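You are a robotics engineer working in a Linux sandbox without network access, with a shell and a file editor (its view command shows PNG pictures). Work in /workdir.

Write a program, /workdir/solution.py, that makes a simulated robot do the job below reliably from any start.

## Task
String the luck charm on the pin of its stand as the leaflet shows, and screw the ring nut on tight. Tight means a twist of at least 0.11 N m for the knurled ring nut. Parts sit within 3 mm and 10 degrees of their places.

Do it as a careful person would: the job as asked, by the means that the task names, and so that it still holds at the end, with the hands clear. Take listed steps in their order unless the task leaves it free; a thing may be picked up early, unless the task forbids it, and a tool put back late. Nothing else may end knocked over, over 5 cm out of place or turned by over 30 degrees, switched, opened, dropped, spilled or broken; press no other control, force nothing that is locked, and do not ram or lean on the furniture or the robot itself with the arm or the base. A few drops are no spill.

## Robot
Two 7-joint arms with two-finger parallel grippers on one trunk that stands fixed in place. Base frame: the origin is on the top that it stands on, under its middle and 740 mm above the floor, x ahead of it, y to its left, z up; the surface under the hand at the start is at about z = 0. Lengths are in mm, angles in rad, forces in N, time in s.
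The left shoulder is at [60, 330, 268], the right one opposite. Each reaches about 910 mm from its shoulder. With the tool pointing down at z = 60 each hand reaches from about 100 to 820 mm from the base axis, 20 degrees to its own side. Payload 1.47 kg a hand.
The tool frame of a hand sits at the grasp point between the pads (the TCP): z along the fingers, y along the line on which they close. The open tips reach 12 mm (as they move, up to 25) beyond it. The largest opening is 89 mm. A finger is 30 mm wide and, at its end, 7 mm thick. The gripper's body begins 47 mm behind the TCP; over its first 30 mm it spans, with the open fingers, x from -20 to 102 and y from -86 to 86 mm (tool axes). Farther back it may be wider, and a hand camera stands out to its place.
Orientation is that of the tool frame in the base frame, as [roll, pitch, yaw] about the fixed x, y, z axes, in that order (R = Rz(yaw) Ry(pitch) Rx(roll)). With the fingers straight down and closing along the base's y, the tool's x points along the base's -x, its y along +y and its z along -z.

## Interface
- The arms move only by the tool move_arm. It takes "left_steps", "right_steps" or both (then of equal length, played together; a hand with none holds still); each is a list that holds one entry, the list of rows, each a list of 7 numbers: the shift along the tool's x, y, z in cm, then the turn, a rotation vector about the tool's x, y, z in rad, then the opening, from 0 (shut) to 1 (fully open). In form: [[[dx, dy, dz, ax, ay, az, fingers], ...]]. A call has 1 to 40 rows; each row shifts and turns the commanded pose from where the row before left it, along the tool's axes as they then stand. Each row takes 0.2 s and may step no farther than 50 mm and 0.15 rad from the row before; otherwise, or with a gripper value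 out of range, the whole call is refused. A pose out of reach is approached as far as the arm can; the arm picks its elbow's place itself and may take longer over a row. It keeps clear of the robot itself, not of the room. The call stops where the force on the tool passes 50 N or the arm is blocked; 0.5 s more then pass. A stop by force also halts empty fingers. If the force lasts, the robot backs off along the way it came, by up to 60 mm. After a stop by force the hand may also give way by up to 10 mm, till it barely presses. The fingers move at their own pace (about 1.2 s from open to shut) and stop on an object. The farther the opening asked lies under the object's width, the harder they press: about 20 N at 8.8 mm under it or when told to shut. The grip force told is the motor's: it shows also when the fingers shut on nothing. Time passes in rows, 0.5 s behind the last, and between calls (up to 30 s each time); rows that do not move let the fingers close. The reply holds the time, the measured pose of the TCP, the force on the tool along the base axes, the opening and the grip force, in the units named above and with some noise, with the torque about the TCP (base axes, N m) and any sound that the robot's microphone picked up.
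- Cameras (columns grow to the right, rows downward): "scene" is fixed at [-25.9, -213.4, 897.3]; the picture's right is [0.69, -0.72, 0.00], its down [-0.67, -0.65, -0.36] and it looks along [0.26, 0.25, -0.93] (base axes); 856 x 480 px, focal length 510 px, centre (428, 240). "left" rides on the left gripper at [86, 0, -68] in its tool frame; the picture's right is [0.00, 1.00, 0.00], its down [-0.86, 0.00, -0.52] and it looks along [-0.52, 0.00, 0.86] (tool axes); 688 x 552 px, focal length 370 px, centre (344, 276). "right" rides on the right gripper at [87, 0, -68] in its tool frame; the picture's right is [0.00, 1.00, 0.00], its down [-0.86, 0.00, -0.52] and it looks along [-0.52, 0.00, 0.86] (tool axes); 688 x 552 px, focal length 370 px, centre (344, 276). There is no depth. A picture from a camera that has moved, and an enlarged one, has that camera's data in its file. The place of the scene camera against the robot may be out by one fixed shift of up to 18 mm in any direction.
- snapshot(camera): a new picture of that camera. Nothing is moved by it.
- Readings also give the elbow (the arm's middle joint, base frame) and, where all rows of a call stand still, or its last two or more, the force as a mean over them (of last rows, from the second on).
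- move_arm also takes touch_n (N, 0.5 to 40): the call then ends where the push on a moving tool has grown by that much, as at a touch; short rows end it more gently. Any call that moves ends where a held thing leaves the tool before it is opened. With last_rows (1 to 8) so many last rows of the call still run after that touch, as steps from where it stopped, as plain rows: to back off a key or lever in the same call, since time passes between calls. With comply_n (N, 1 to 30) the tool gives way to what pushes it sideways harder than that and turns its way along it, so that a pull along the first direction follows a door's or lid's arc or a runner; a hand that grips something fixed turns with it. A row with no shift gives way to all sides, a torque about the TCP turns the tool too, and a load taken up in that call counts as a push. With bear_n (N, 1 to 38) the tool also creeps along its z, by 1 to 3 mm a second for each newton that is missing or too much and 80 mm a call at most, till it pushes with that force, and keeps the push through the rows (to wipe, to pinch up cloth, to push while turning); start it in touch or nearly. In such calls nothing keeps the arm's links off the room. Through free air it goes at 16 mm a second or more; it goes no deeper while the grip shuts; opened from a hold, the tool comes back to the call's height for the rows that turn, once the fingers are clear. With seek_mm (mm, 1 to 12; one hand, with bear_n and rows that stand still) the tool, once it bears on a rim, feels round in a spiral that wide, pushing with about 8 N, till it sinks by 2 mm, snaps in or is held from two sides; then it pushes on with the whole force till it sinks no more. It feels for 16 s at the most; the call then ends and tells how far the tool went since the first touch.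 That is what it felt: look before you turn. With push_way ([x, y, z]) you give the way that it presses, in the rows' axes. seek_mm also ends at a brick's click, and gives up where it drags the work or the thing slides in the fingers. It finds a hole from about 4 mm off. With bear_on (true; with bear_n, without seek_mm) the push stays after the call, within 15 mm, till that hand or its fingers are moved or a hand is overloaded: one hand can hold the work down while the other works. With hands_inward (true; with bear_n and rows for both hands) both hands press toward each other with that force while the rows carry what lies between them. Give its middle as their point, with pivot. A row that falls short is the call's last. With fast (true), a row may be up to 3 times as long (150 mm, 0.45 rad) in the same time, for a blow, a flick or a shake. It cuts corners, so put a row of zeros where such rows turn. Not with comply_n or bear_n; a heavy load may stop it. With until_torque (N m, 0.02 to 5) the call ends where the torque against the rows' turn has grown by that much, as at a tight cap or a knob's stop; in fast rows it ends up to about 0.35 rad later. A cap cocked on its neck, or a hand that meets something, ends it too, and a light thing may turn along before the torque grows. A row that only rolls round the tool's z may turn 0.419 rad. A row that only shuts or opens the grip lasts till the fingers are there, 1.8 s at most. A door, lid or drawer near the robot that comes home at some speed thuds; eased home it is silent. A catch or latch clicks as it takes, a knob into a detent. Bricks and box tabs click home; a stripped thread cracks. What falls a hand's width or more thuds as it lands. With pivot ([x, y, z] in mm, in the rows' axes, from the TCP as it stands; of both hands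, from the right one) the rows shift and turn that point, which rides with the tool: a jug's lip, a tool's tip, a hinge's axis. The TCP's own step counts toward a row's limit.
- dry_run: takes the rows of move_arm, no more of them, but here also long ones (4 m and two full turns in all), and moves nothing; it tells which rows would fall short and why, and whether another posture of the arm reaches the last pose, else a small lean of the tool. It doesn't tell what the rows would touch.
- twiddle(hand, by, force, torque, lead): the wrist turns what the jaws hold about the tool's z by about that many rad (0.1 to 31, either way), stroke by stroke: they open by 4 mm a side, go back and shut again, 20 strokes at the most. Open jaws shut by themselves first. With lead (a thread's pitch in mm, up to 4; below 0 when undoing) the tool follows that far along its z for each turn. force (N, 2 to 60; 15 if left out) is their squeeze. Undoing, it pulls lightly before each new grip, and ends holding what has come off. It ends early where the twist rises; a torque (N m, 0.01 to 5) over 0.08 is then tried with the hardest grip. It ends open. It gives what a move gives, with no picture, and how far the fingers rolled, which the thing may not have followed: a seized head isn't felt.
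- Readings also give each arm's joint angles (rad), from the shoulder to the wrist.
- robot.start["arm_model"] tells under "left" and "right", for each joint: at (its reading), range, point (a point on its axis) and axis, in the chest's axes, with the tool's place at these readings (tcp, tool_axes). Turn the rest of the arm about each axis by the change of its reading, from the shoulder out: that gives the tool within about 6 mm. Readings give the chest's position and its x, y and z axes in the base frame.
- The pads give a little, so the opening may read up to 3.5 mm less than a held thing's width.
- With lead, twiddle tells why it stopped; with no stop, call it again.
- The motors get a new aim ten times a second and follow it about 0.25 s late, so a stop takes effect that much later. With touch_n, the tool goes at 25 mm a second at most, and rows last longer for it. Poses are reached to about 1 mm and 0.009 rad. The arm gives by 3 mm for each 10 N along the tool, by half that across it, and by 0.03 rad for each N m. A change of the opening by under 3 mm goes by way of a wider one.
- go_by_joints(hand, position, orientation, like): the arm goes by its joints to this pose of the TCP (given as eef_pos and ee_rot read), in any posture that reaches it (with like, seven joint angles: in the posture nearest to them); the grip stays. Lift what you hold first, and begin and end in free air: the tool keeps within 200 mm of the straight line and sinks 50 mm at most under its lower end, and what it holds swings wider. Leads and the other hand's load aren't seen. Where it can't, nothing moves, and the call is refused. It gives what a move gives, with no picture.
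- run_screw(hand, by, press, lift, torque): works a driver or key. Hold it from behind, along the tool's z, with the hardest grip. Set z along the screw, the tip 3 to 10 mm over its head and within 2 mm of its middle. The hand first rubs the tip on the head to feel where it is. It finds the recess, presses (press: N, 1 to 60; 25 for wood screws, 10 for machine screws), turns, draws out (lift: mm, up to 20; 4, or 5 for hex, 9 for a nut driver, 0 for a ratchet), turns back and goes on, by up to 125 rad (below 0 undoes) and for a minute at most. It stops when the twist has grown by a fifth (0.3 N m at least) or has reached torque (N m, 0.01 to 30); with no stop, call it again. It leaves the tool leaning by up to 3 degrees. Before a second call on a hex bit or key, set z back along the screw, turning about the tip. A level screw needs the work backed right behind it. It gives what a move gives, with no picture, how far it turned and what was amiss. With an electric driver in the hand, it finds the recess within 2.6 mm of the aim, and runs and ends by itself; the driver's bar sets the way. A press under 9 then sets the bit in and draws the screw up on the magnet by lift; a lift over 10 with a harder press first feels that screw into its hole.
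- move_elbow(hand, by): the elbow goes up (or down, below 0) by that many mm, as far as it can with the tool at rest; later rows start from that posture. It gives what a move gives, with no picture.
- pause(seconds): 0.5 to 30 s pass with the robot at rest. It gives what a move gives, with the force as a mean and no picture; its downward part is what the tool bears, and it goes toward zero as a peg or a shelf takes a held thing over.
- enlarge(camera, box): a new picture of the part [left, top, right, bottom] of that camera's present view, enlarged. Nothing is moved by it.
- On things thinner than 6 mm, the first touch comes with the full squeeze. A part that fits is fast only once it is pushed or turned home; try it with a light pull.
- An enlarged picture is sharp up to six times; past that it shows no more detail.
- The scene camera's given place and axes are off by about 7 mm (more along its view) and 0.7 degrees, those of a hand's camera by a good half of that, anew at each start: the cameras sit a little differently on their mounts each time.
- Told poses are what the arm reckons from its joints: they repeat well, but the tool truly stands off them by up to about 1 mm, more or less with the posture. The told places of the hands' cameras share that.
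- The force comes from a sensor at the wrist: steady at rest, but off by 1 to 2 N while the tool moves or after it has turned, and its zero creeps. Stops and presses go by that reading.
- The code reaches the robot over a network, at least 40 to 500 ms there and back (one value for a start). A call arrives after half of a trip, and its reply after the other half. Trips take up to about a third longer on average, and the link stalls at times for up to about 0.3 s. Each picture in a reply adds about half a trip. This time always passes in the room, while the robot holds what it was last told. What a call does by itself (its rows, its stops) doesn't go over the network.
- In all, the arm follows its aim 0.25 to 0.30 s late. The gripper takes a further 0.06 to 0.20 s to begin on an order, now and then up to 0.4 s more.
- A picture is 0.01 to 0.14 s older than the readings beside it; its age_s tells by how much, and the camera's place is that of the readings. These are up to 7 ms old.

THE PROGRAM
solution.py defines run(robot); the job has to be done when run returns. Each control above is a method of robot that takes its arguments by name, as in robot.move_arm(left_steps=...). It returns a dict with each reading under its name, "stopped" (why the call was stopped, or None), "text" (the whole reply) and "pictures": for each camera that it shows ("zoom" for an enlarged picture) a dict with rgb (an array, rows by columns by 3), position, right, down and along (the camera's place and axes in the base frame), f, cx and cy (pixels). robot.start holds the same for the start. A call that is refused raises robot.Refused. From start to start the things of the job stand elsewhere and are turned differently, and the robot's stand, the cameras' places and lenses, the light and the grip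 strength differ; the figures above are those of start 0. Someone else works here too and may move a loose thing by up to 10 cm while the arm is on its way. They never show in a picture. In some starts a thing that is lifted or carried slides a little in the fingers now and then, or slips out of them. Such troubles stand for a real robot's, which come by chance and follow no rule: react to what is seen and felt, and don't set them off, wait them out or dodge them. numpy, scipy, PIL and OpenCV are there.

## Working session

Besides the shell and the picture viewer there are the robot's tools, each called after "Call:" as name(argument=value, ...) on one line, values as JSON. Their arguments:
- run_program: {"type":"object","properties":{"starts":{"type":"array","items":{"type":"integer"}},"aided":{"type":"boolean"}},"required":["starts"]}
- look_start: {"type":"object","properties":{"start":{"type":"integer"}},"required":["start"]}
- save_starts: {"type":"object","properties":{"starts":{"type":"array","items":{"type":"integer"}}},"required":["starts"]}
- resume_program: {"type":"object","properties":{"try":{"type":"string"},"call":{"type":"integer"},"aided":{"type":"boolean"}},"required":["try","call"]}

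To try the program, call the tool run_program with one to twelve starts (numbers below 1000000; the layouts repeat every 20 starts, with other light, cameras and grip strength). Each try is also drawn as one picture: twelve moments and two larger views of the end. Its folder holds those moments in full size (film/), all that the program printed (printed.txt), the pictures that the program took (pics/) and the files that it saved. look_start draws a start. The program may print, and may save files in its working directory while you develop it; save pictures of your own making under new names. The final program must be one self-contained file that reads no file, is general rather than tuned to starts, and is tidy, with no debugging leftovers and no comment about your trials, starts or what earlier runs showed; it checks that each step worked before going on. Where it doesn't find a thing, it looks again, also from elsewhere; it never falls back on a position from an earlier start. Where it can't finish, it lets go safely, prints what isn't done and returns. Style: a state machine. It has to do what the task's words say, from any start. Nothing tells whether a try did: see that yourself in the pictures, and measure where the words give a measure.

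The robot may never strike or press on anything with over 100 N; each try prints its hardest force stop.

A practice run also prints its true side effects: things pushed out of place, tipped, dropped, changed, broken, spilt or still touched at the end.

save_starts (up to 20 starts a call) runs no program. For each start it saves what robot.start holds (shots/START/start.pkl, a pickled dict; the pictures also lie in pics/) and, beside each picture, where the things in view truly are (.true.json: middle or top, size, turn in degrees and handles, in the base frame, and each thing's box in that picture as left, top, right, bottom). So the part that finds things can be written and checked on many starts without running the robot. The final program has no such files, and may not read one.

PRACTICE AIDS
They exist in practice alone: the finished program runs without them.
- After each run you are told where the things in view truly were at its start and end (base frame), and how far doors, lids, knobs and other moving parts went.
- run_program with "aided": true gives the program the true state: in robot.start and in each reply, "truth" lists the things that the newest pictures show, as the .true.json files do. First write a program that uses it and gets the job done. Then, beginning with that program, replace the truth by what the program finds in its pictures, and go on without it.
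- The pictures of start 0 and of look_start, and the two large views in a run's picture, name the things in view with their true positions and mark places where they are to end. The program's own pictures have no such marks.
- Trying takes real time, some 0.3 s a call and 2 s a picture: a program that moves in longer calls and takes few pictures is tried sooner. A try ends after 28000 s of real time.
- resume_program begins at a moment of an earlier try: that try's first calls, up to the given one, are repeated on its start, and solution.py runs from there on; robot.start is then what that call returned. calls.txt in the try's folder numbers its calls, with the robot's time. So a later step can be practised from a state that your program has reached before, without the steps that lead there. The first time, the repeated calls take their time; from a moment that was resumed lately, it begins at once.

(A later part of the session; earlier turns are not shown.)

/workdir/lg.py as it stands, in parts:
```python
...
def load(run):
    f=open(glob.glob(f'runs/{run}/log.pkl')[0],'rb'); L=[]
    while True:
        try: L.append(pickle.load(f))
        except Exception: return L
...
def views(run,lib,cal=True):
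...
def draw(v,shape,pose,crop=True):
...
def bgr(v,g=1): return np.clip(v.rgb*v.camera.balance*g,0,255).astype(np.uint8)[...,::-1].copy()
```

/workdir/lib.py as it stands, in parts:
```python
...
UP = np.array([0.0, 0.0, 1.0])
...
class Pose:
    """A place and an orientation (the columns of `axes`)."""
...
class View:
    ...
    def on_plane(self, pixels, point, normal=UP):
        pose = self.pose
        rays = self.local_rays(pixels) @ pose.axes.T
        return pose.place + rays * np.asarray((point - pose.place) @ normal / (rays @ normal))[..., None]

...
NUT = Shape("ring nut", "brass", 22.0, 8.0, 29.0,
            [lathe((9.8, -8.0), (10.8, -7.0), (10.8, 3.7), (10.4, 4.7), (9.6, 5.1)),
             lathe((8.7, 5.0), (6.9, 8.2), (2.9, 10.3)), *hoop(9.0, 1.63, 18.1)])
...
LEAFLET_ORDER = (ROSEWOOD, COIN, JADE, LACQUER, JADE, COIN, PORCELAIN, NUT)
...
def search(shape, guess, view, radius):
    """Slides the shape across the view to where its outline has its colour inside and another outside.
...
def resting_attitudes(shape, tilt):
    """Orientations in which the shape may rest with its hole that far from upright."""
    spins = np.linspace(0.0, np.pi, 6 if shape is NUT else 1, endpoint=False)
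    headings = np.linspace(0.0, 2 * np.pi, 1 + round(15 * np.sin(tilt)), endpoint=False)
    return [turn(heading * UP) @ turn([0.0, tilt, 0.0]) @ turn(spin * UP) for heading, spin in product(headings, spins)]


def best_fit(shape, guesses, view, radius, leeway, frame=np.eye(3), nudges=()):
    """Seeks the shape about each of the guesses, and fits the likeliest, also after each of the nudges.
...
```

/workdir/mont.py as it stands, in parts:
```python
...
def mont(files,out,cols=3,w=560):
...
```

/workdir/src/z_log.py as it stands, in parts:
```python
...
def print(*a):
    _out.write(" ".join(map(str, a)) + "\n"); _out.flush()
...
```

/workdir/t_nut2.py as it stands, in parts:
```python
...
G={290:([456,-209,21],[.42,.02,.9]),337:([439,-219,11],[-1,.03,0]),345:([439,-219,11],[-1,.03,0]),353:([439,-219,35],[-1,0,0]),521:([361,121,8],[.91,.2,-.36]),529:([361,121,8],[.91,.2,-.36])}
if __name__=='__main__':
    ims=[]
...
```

```bash
cd /workdir && cat > sd.py <<'E'
import sys,glob,re,numpy as np
for run in sorted(sum((glob.glob('runs/'+a+'*') for a in sys.argv[1:]),[])):
    print('==',run); cur=None; o=''; n=0
    for l in open(run+'/out.txt'):
        l=l.rstrip(); w=l.split()
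        if not w: continue
        if w[0]=='STATE':
            nm=' '.join(w[2:])
            if nm!=cur: print(o) if o else 0; o=' '+nm[:4]+':'; cur=nm
            if w[1] in('PUT_DOWN','GIVE_UP','DRAW_OUT'): o+=' '+w[1]
        elif w[0]=='grasp': o+=' g(%s p%s c%s)'%(w[1][:2],w[-5],w[-1]) if float(w[-1])>.5 else ' g'
        elif w[0]=='held' and float(w[-1])<.5: o+=' h'+w[-1]
        elif w[0]=='LOOSE':
            m=re.match(r'LOOSE \[(.*?)\] \[(.*?)\] truth (.*)',l); p=np.array(m[1].split(),float); a=np.array(m[2].split(),float); T=eval(m[3])
            if cur=='ring nut': p=p+10.5*a
            t=min(T,key=lambda t:np.linalg.norm(p-t[0])); e=np.linalg.norm(p-t[0]); ti=np.degrees(np.arccos(np.clip(a[2],-1,1))); tt=t[1]
            if cur!='ring nut': ti=min(ti,180-ti); tt=min(tt,180-tt)
            if e>3.5 or abs(ti-tt)>12: o+=' [#%d e%.0f t%.0f/%.0f]'%(n,e,ti,tt)
            elif tt>12: o+=' t%.0f'%tt
        elif w[0]=='SURVEYED':
            m=re.match(r'SURVEYED (.*) truth (.*)',l); P=eval(m[1],{'array':np.array}); T=eval(m[2])
            for t in T:
                e=min([np.hypot(*(p-t[0])[:2]) for p in P]+[999])
                if e>12: o+=' <#%d MISSED %s e%.0f>'%(n,t,e)
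        elif w[0]=='Setback': o+=' !!#%d '%n+l[l.index(' in ')+4:][:70]+'!!'
        elif w[0][0]=='#':
            n=int(w[0][1:])
            if 'leant' in l: o+=' <#%d leant>'%n
        elif w[0]=='DROP':
            if w[1]=='from': print(o); o='    #%d drop %s:'%(n,np.array(l[l.index('[')+1:-1].split(),float).round().astype(int))
            else: o+=' OK'+w[-1]
        elif w[0] in('Not','The','Traceback') or 'Error' in l: o+=' | '+l[:30]
    print(o)
E
python3 sd.py 016
```

```text
== runs/016_start12
 rose:
 lacq: g [#35 e65 t0/0] !!#35 APPROACH: it is not where it was!! g
    #81 drop [476 279 264]: g(Gl p-0.3 c0.7) t83 t83 g(Gl p-0.6 c2.34) t83 t83 h0.47 PUT_DOWN g OK2
    #161 drop [298 361 189]: g OK1
 porc: g
    #230 drop [258  59 304]: g(Gl p0.0 c1.06) !!#269 PICK: the left arm was stopped by something in its way!! g(Gl p0.0 c1.04) [#305 e2 t28/0] g(Gr p0.2 c2.02) OK2
    #324 drop [279  46 200]: g OK1
 jade: g
    #393 drop [ 407 -200  110]: g t27 t27 g(Gr p0.3 c0.56) t27 t27 OK1
    #446 drop [ 411 -216  227]: g g(Gr p0.0 c0.53) [#487 e12 t49/0] OK1
 ring: g [#510 e6 t22/0]
    #522 drop [ 357 -396  295]: g t90 t90 g(Gr p1.0 c2.31) t90 t90 PUT_DOWN g !!#596 PICK: the right arm was stopped in row 8 (right hand): the held thing !! g OK3
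    #641 drop [ 520 -455  240]: <#669 MISSED ([487.0, -446.0, 8.0], 111, -92.0) e13> g [#674 e21 t26/111] t111 g(Gr p1.0 c3.19) t111 t111 PUT_DOWN g OK2
 bras: g
    #741 drop [ 337 -200  303]: <#768 MISSED ([370.0, -265.0, 11.0], 0, -90.0) e36> g [#773 e4 t14/25] t25 g(Gr p0.0 c0.68) t25 t25 OK1
    #793 drop [ 340 -185  145]: <#821 MISSED ([370.0, -265.0, 11.0], 0, -90.0) e36> g g(Gr p0.0 c3.4) OK1
 ring: g
    #872 drop [ 440 -439  249]: g t111 t111 g(Gr p1.0 c3.08) <#911 leant> !!#911 APPROACH: the right arm was stopped (right hand): the arm was blocked;!! <#912 leant> <#913 leant> <#914 leant> g t111 t111 g(Gr p-0.6 c4.01) t111 [#954 e21 t107/111] g(Gr p1.0 c3.01) t111 t111 !!#963 APPROACH: no grasp suits it!! g t111 t111 g(Gr p-0.6 c4.0) t111 [#1006 e22 t100/111] g(Gr p-0.6 c3.28) [#1013 e24 t77/111] t111 !!#1015 APPROACH: no grasp suits it!! g t111 t111 g(Gr p-0.6 c4.01) t111 [#1058 e21 t109/111] g(Gr p1.0 c3.05) t111 t111 !!#1067 APPROACH: no grasp suits it!! g t111 t111 g(Gr p-0.6 c4.0) t111 [#1111 e22 t100/111] g(Gr p0.5 c3.6) t111 t111 !!#1120 APPROACH: no grasp suits it!! g t111 t111 g(Gr p-0.6 c4.0) t111 [#1163 e21 t111/111] g(Gr p-0.6 c3.91) [#1170 e24 t75/111] t111 !!#1172 APPROACH: no grasp suits it!! g t111 t111 g(Gr p-0.6 c4.01) t111 [#1215 e21 t107/111] g(Gr p1.0 c3.0) t111 t111 !!#1224 APPROACH: no grasp suits it!! | Not done: ring nut, rosewood b
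== runs/016_start15
 rose:
 porc: g
    #45 drop [364 266 267]: g OK1
    #91 drop [347 272 228]: g t83 t83 g(Gl p-0.6 c2.44) [#133 e3 t0/83] t83 PUT_DOWN g OK2
 jade: g
    #192 drop [ 357 -200  207]: g g(Gr p0.0 c2.67) OK1
    #246 drop [ 353 -173  302]: g(Gr p0.0 c1.42) t17 t17 OK1
 rose: g !!#304 APPROACH: it is not where it was!! <#333 MISSED ([206.0, 109.0, 9.0], 0, 176.0) e97> g(Gl p-0.3 c1.08) [#338 e97 t0/0] [#340 e97 t0/0]
    #350 drop [150 190 302]: <#378 MISSED ([206.0, 109.0, 9.0], 0, 176.0) e108> g(Gl p-0.3 c1.08) [#383 e107 t0/0] [#385 e107 t0/0] OK1
    #395 drop [139 194 139]: <#424 MISSED ([206.0, 109.0, 9.0], 0, 176.0) e86> g(Gl p-0.2 c0.69) [#429 e84 t0/0] [#431 e84 t0/0] OK1
 ring: g(Gr p-0.2 c0.86)
    #465 drop [ 227 -434  272]: <#493 MISSED ([226.0, -433.0, 19.0], 0, -65.0) e64> g(Gr p-0.2 c0.86) [#498 e54 t115/0] [#500 e55 t111/0] g(Gr p0.8 c3.75) [#506 e63 t0/0] [#508 e63 t0/0] PUT_DOWN g [#551 e65 t20/0] [#553 e63 t0/0] OK2
    #563 drop [ 289 -440  237]: <#591 MISSED ([226.0, -433.0, 19.0], 0, -65.0) e60> g [#596 e63 t22/0] [#598 e60 t0/0] OK1 g [#619 e100 t0/0] [#621 e101 t0/0]
    #631 drop [ 320 -471  144]: <#659 MISSED ([226.0, -433.0, 19.0], 0, -65.0) e101> g [#664 e101 t0/0] !!#664 APPROACH: it is not where it was!! <#692 MISSED ([226.0, -433.0, 19.0], 0, -65.0) e101> g [#697 e102 t20/0] [#699 e100 t0/0] OK2
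    #709 drop [ 326 -449  252]: <#737 MISSED ([226.0, -433.0, 19.0], 0, -65.0) e287> g(Gr p-0.1 c1.13) [#742 e293 t90/0] [#744 e293 t89/0] !!#744 APPROACH: no hand can get at it!! <#772 MISSED ([226.0, -433.0, 19.0], 0, -65.0) e287> g(Gr p0.0 c1.1) [#777 e292 t89/0] [#779 e292 t89/0] !!#779 APPROACH: no hand can get at it!! <#807 MISSED ([226.0, -433.0, 19.0], 0, -65.0) e287> g(Gr p0.0 c1.16) [#812 e292 t88/0] [#814 e293 t91/0] !!#814 APPROACH: no hand can get at it!! <#842 MISSED ([226.0, -433.0, 19.0], 0, -65.0) e287> g(Gl p0.0 c1.93) [#847 e293 t89/0] [#849 e293 t91/0] !!#849 APPROACH: no hand can get at it!! <#878 MISSED ([226.0, -433.0, 19.0], 0, -65.0) e287> g(Gr p0.0 c1.1) [#883 e292 t90/0] [#885 e293 t89/0] !!#885 APPROACH: no hand can get at it!! <#913 MISSED ([226.0, -433.0, 19.0], 0, -65.0) e287> g(Gr p-0.1 c1.13) [#918 e292 t90/0] [#920 e293 t90/0] !!#920 APPROACH: no hand can get at it!! <#948 MISSED ([226.0, -433.0, 19.0], 0, -65.0) e287> g(Gr p0.0 c1.16) [#953 e293 t88/0] [#955 e293 t92/0] !!#955 APPROACH: no hand can get at it!! <#983 MISSED ([226.0, -433.0, 19.0], 0, -65.0) e287> g(Gl p0.0 c2.48) [#988 e292 t89/0] [#990 e293 t91/0] !!#990 APPROACH: no hand can get at it!! <#1019 MISSED ([226.0, -433.0, 19.0], 0, -65.0) e287> g(Gl p0.0 c2.55) [#1024 e292 t89/0] [#1026 e292 t91/0] !!#1026 APPROACH: no hand can get at it!! <#1055 MISSED ([226.0, -433.0, 19.0], 0, -65.0) e287> g(Gl p0.0 c1.93) [#1060 e292 t89/0] [#1062 e293 t91/0] !!#1062 APPROACH: no hand can get at it!! <#1091 MISSED ([226.0, -433.0, 19.0], 0, -65.0) e287> g(Gr p-0.1 c1.13) [#1096 e293 t89/0] [#1098 e293 t89/0] !!#1098 APPROACH: no hand can get at it!! <#1126 MISSED ([226.0, -433.0, 19.0], 0, -65.0) e287> g(Gr p0.0 c1.89) [#1131 e293 t89/0] [#1133 e292 t90/0] !!#1133 APPROACH: no hand can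 get at it!! | Not done: ring nut, rosewood b
== runs/016_start19
 rose:
 ring: g [#34 e51 t0/0] !!#34 APPROACH: it is not where it was!! g
    #79 drop [ 463 -262  172]: <#107 MISSED ([481.0, -520.0, 11.0], 90, -82.0) e17> g t90 t90 g(Gr p0.9 c2.48) t90 [#122 e4 t102/90] PUT_DOWN g [#144 e4 t20/0] OK2
    #156 drop [ 428 -507  178]: <#184 MISSED ([360.0, -532.0, 8.0], 111, -75.0) e15> g [#189 e14 t0/111] t111 g(Gr p0.9 c3.31) t111 t111 PUT_DOWN g [#221 e4 t20/0] OK2
 porc: g
    #257 drop [490 264 230]: g g(Gl p0.0 c1.64) OK1
    #311 drop [457 222 259]: g g h0.49 OK1
 ring: g
    #389 drop [ 320 -498  108]: g OK1
    #434 drop [ 315 -469  210]: g OK1
 lacq: g
    #503 drop [372 214 247]: g t83 t83 g(Gl p-0.6 c2.59) [#545 e1 t0/83] t83 h0.49 PUT_DOWN g OK2
    #580 drop [252 120 196]: g [#616 e4 t0/0] OK1
 bras: g
    #650 drop [ 335 -150  108]: <#678 MISSED ([370.0, -215.0, 11.0], 0, -90.0) e36> g t24 t24 g(Gr p0.0 c0.61) [#691 e3 t0/24] t24 OK1
    #703 drop [ 335 -134  277]: <#731 MISSED ([370.0, -215.0, 11.0], 0, -90.0) e36> g g(Gr p0.0 c3.34) OK1
 jade: g
    #781 drop [ 404 -150  167]: g [#814 e2 t0/33] t33 g(Gr p-0.4 c0.54) t33 t33 g(Gr p-0.4 c0.67) t33 t33 OK1
    #842 drop [ 407 -136  232]: g [#875 e12 t50/0] g(Gr p0.0 c0.66) OK1
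 rose: g g h0.37
    #928 drop [361 285 201]: g OK1
    #974 drop [367 364 299]: g t81 t81 g(Gl p-0.6 c2.41) [#1015 e3 t0/81] t81 h0.43 PUT_DOWN g OK2 | Not done: rosewood bead, brass
== runs/016_start2
 rose:
 ring: g [#34 e5 t22/0] [#36 e56 t22/0] !!#36 APPROACH: it is not where it was!! g [#69 e5 t22/0] [#71 e7 t26/0] g(Gr p-0.3 c0.54) g [#85 e5 t22/0] [#87 e8 t34/0]
    #97 drop [ 505 -286  277]: g t90 t90 g(Gr p0.3 c3.44) !!#137 APPROACH: the right arm was stopped by something in its way!! g t90 t90 g(Gr p0.0 c4.06) t90 t90 PUT_DOWN g [#202 e16 t0/0] !!#202 APPROACH: it is not where it was!! g [#235 e4 t18/0] OK4
    #247 drop [ 530 -320  295]: g OK1
 bras: g
    #315 drop [ 335 -102  147]: <#342 MISSED ([370.0, -165.0, 11.0], 0, -90.0) e36> g t23 t23 g(Gr p0.0 c0.59) t23 t23 OK1
    #368 drop [ 338 -120  270]: <#395 MISSED ([370.0, -165.0, 11.0], 0, -90.0) e36> g g(Gr p0.0 c3.34) OK1 !!#423 FIND_PIN: the right arm was stopped in row 12 (right hand): the held t!! <#449 MISSED ([370.0, -165.0, 11.0], 0, -90.0) e35> g g(Gr p0.0 c2.15) OK1
 rose: g
    #501 drop [371 311 266]: g OK1
    #546 drop [344 274 227]: g OK1
 lacq: g
    #614 drop [382 263 282]: g g OK1
    #667 drop [436 314 229]: g t83 t83 g(Gl p0.8 c4.49) t83 t83 PUT_DOWN g OK2
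 porc: g
    #767 drop [358 220 293]: g(Gl p0.4 c1.86) [#801 e6 t0/0] [#803 e6 t0/0] OK1
    #814 drop [319  97 288]: g(Gl p-0.5 c3.12) [#848 e7 t0/0] [#850 e10 t0/0] g(Gl p0.4 c4.27) [#856 e6 t0/0] [#858 e6 t0/0] OK1
 jade: g
    #894 drop [ 406 -100  177]: g [#927 e2 t0/30] t30 g(Gr p-0.2 c0.58) [#935 e2 t0/30] t30 OK1
    #947 drop [403 -90 249]: g !!#979 APPROACH: the right arm was stopped by something in its way!! g [#1012 e12 t50/0] g OK2 | Not done: jade disc, rosewood 
== runs/016_start3
 rose:
 lacq: g
    #44 drop [335  93 219]: g OK1
    #89 drop [365  93 188]: g OK1
 ring: g
    #158 drop [ 165 -120  277]: <#185 MISSED ([106.0, 60.0, 11.0], 90, 143.0) e13> !!#185 APPROACH: no hand can get at it!! <#212 MISSED ([106.0, 60.0, 11.0], 90, 143.0) e13> !!#212 APPROACH: no hand can get at it!! <#239 MISSED ([106.0, 60.0, 11.0], 90, 143.0) e13> !!#239 APPROACH: no hand can get at it!! <#266 MISSED ([106.0, 60.0, 11.0], 90, 143.0) e13> !!#266 APPROACH: no hand can get at it!! <#293 MISSED ([106.0, 60.0, 11.0], 90, 143.0) e13> !!#293 APPROACH: no hand can get at it!! <#320 MISSED ([106.0, 60.0, 11.0], 90, 143.0) e13> !!#320 APPROACH: no hand can get at it!! <#347 MISSED ([106.0, 60.0, 11.0], 90, 143.0) e13> !!#347 APPROACH: no hand can get at it!! !!#374 APPROACH: no hand can get at it!! <#401 MISSED ([106.0, 60.0, 11.0], 90, 143.0) e13> !!#401 APPROACH: no hand can get at it!! <#428 MISSED ([106.0, 60.0, 11.0], 90, 143.0) e13> !!#428 APPROACH: no hand can get at it!! <#455 MISSED ([106.0, 60.0, 11.0], 90, 143.0) e13> !!#455 APPROACH: no hand can get at it!! !!#482 APPROACH: no hand can get at it!! <#509 MISSED ([106.0, 60.0, 11.0], 90, 143.0) e13> !!#509 APPROACH: no hand can get at it!! !!#536 APPROACH: no hand can get at it!! GIVE_UP !!#537 APPROACH: no hand can get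 at it!! !!#564 APPROACH: no hand can get at it!! !!#591 APPROACH: no hand can get at it!! !!#618 APPROACH: no hand can get at it!! !!#645 APPROACH: no hand can get at it!! !!#672 APPROACH: no hand can get at it!! !!#699 APPROACH: no hand can get at it!! !!#726 APPROACH: no hand can get at it!! <#753 MISSED ([106.0, 60.0, 11.0], 90, 143.0) e13> !!#753 APPROACH: no hand can get at it!! !!#780 APPROACH: no hand can get at it!! !!#807 APPROACH: no hand can get at it!! !!#834 APPROACH: no hand can get at it!! <#861 MISSED ([106.0, 60.0, 11.0], 90, 143.0) e13> !!#861 APPROACH: no hand can get at it!! <#888 MISSED ([106.0, 60.0, 11.0], 90, 143.0) e13> !!#888 APPROACH: no hand can get at it!! <#915 MISSED ([106.0, 60.0, 11.0], 90, 143.0) e13> !!#915 APPROACH: no hand can get at it!! GIVE_UP
 jade: g | Not done: jade disc, rosewood 
== runs/016_start8
 rose: g(Gr p-0.2 c0.67)
    #44 drop [ 152 -188  180]: g(Gl p0.1 c2.07) !!#123 APPROACH: it found no way there; nothing moved!! g(Gl p-0.1 c2.07) !!#190 APPROACH: it found no way there; nothing moved!! g(Gl p0.1 c2.1) !!#245 APPROACH: it found no way there; nothing moved!! g(Gl p0.1 c2.11) !!#296 APPROACH: it found no way there; nothing moved!! g(Gl p-0.1 c2.14) !!#356 APPROACH: it found no way there; nothing moved!! g(Gr p0.6 c2.25) !!#407 APPROACH: it found no way there; nothing moved!! g(Gr p-0.6 c2.29) !!#458 APPROACH: it found no way there; nothing moved!! g(Gr p-0.6 c2.3) !!#509 APPROACH: it found no way there; nothing moved!! g(Gl p0.2 c2.47) !!#561 APPROACH: it found no way there; nothing moved!! g(Gl p-0.2 c2.53) !!#611 APPROACH: it found no way there; nothing moved!! g(Gl p0.2 c2.52) !!#644 APPROACH: it found no way there; nothing moved!! g(Gl p0.1 c2.57) !!#678 APPROACH: it found no way there; nothing moved!! g(Gl p-0.3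 c2.85) !!#732 APPROACH: it found no way there; nothing moved!! g(Gl p0.1 c2.07) !!#799 APPROACH: it found no way there; nothing moved!! GIVE_UP
 ring: g(Gr p-0.2 c0.86)
    #817 drop [ 223 -237  167]: g(Gr p0.0 c4.55) t90 [#852 e13 t26/90] g(Gr p0.0 c3.85) [#858 e13 t23/90] [#860 e13 t26/90] PUT_DOWN g [#881 e10 t0/0] !!#881 APPROACH: it is not where it was!! g OK3
    #926 drop [200 -22 130]: g(Gr p0.0 c1.44) t90 t90 g(Gr p-0.6 c4.5) t90 t90 PUT_DOWN !!#981 PUT_DOWN: it found no way there; nothing moved!! <#1007 MISSED ([289.0, -391.0, 297.0], 46, -171.0) e959> PUT_DOWN g [#1020 e11 t0/0] !!#1020 APPROACH: it is not where it was!! g [#1053 e5 t22/0] OK5 | Not done: ring nut, rosewood b
```

```bash
cd /workdir && cat > mkdata.py <<'E'
# collect loose-part looks with truth
import lg,lib,sys,glob,pickle,re,numpy as np,cv2
out=[]
for run in sorted(sum((glob.glob('runs/'+a+'*') for a in sys.argv[2:]),[])):
    name=run[5:]
    L,A,V=lg.views(name,lib); V={v.n:v for v in V if v.kind=='enlarge'}
    n=0; ep=None
    for l in open(run+'/out.txt'):
        w=l.split()
        if not w: continue
        if w[0][0]=='#': n=int(w[0][1:])
        if w[0]=='STATE':
            ep=dict(run=name,shape=' '.join(w[2:]),views=[],guess=None) if w[1]=='APPROACH' else None
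            if ep: out.append(ep)
        elif w[0]=='grasp' and ep and ep['guess'] is None: ep['guess']=np.array(l[l.index('[')+1:l.index(']')].split(),float)
        elif w[0][0]=='#' and w[1]=='enlarge' and ep and n in V:
            v=V[n]; v.rgb=cv2.imencode('.png',v.rgb)[1]; ep['views'].append(v)
    del L,V
out=[e for e in out if e['views']]
pickle.dump(out,open(sys.argv[1],'wb')); print(len(out))
E
python3 mkdata.py v/loose16.pkl 016; ls -la v/loose16.pkl
cat > t_l.py <<'E'
import pickle,cv2,lg,lib,mont,sys
from lib import *
np.set_printoptions(precision=2,suppress=True,linewidth=200)
SH={s.name:s for s in LEAFLET_ORDER}
E=pickle.load(open('v/loose16.pkl','rb'))
import copy
def dec(v):
    v=copy.copy(v); v.rgb=cv2.imdecode(v.rgb,1); return v
def get(run,n):
    for e in E:
        for v in e['views']:
            if e['run'].endswith('start%d'%run) and v.n==n: return e,dec(v)
if __name__=='__main__':
    ims=[]
    for r,n in ((2,69),(2,71),(2,87),(12,510),(12,954),(12,1013),(8,850),(8,852),(8,860),(15,744),(2,850),(12,305)):
        e,v=get(r,n); im=lg.bgr(v); cv2.putText(im,'%d %d'%(r,n),(5,25),0,.8,(0,255,255),2); ims.append(im)
    mont.mont(ims,'v/m.png',4,450)
E
python3 t_l.py; grep -h -A5 -E "#(69|71|87) enlarge" runs/016_start2/out.txt | cut -c1-200
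```

```text
122
-rw-r--r-- 1 agent agent 143337583 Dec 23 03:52 v/loose16.pkl
   #69 enlarge {'camera': 'right'} 
seen 0.0 [ 504.41 -288.31    8.54] [-0. -0.  1.] 0.4 0.56
seen 0.4 [ 504.11 -288.75    8.72] [0.19 0.33 0.93] 0.41 0.59
seen 1.57 [ 504.22 -289.78    7.91] [-0.3  -0.93  0.2 ] 0.19 0.28
seen 1.94 [ 503.96 -289.01    8.43] [-0.7  -0.61 -0.37] 0.2 0.28
LOOSE [ 504.46 -287.96   11.09] [0.19 0.33 0.93] truth [([504.0, -288.0, 19.0], 0, 82.0)]
--
   #71 enlarge {'camera': 'right'} 
seen 0.0 [ 504.7  -287.87    8.78] [0. 0. 1.] 0.43 0.6
seen 0.4 [ 504.78 -287.51    9.41] [0.2  0.38 0.9 ] 0.48 0.62
seen 1.57 [ 504.8  -287.67    9.12] [-0.4  -0.9  -0.17] 0.37 0.5
seen 1.94 [ 504.82 -287.63    9.04] [-0.45 -0.83 -0.34] 0.38 0.46
LOOSE [ 505.29 -286.33   11.41] [0.2  0.38 0.9 ] truth [([504.0, -288.0, 19.0], 0, 82.0)]
--
   #87 enlarge {'camera': 'right'} 
seen 0.0 [ 504.83 -287.66    9.37] [0. 0. 1.] 0.42 0.59
seen 0.4 [ 504.56 -287.91    9.71] [0.26 0.5  0.83] 0.49 0.6
seen 1.57 [ 504.8  -287.92    9.33] [-0.39 -0.92 -0.06] 0.27 0.37
seen 1.94 [ 504.95 -287.39    9.66] [-0.42 -0.82 -0.38] 0.36 0.45
LOOSE [ 505.17 -286.47   12.13] [0.26 0.5  0.83] truth [([504.0, -288.0, 19.0], 0, 82.0)]
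```

View /workdir/v/m.png

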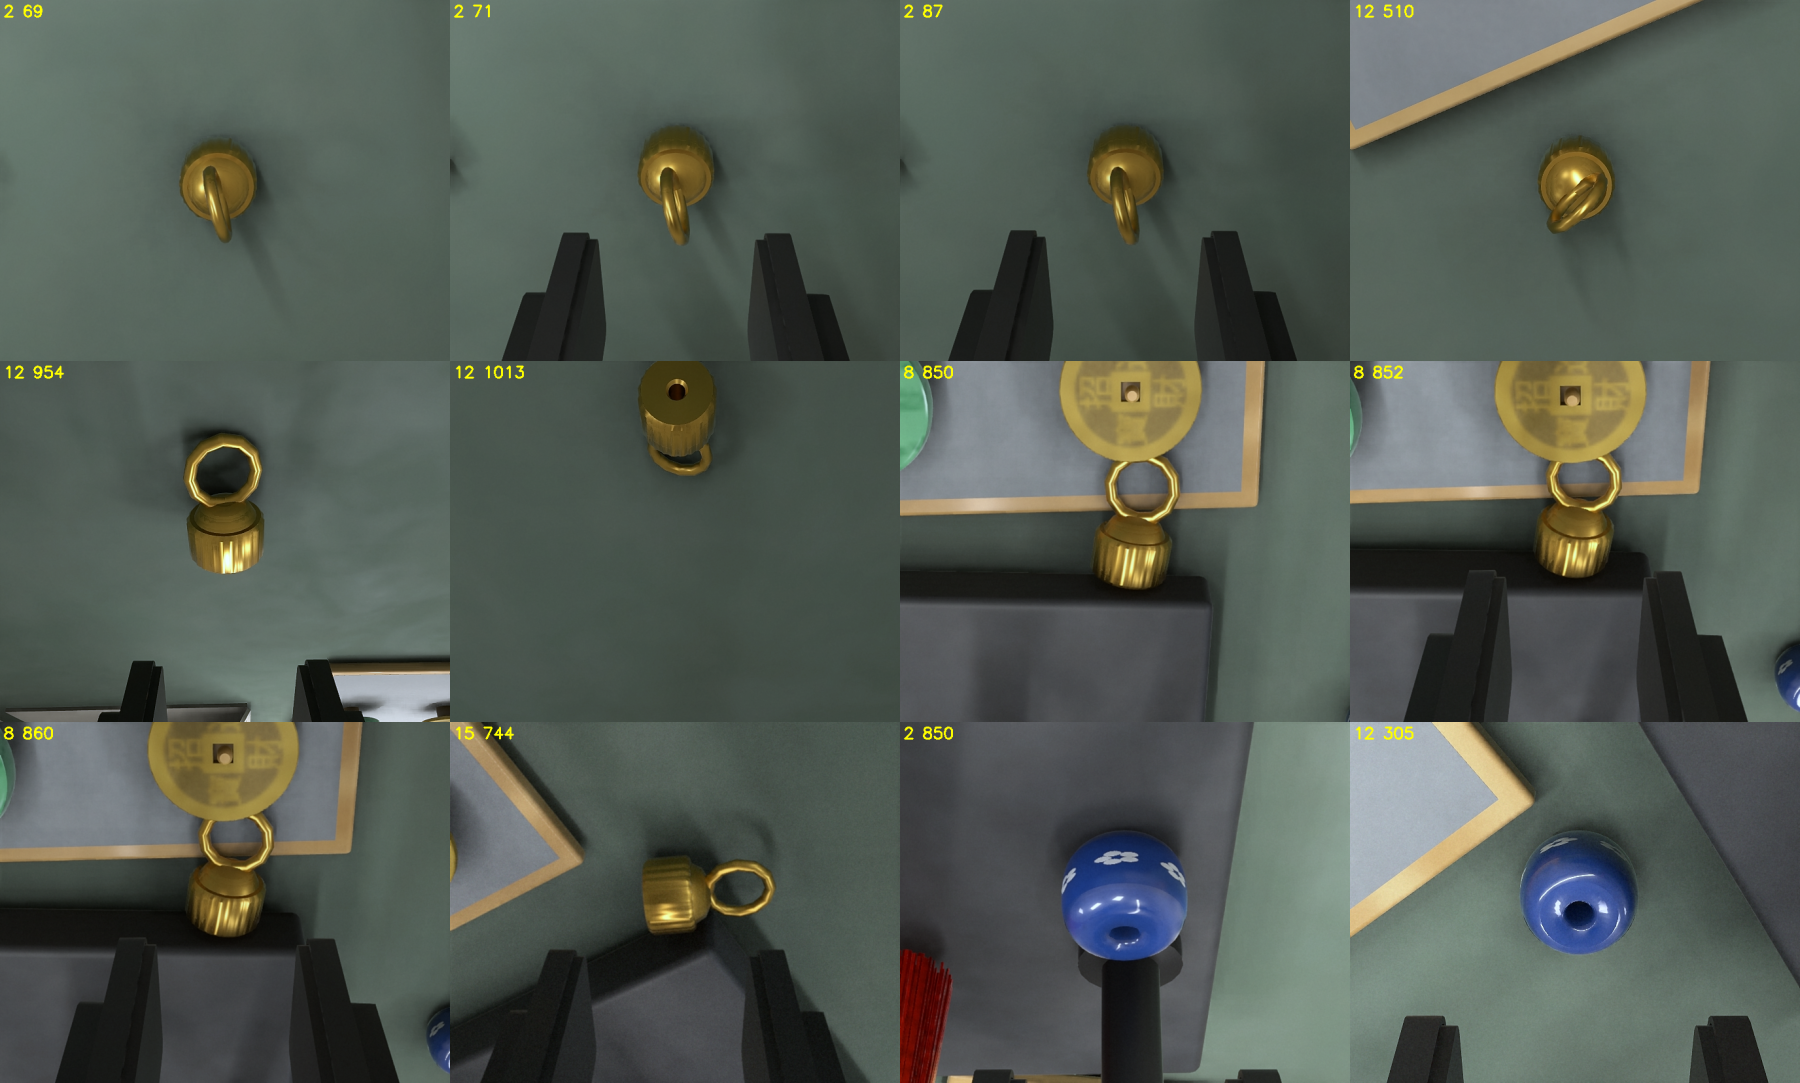

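```bash
cd /workdir && cat > t_l2.py <<'E'
from t_l import *
ims=[]
for r,n,c,tilt in ((2,69,[504,-288,8],0),(2,71,[504,-288,8],0),(2,87,[504,-288,8],0),(12,510,[356,-397,8],0),(12,954,None,1.94),(8,850,None,1.57),(8,860,None,1.57),(15,744,None,1.57)):
    e,v=get(r,n)
    if c is None:
        c=v.on_plane(np.array({954:[345,275],850:[355,295],860:[345,275],744:[335,265]}[n],float),11*UP)
    give=.15 if tilt else .001
    p,s=best_fit(NUT,[Pose(np.array(c,float),a) for a in resting_attitudes(NUT,tilt)],v,12,(3,3,3,give,give,.3))
    print(n,p.place,p.axis,s,search(NUT,p,v,0)[1]); ims.append(lg.draw(v,NUT,p))
mont.mont(ims,'v/m.png',4,480)
E
python3 t_l2.py
```

```text
69 [ 504.39 -288.41    8.23] [ 0. -0.  1.] 0.39948288304908036 0.65485525
71 [ 504.44 -288.44    7.95] [0. 0. 1.] 0.4328232994102059 0.7436672
87 [ 504.36 -288.65    7.95] [0. 0. 1.] 0.4273454367033431 0.7658431
510 [ 357.64 -397.28    6.7 ] [ 0. -0.  1.] 0.4632856789321359 0.70522475
954 [ 500.32 -513.18   10.19] [-0.05  0.94 -0.33] 0.5888666139244546 0.817372
850 [ 290.04 -155.47    9.41] [-0.13 -0.99  0.01] 0.36591623473602 0.79592955
860 [ 290.25 -155.21   10.34] [-0.14 -0.99  0.04] 0.3899451481319337 0.77838814
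744 [ 231.87 -144.56   11.49] [-0.93  0.37  0.01] 0.48931175308882946 0.90981877
```

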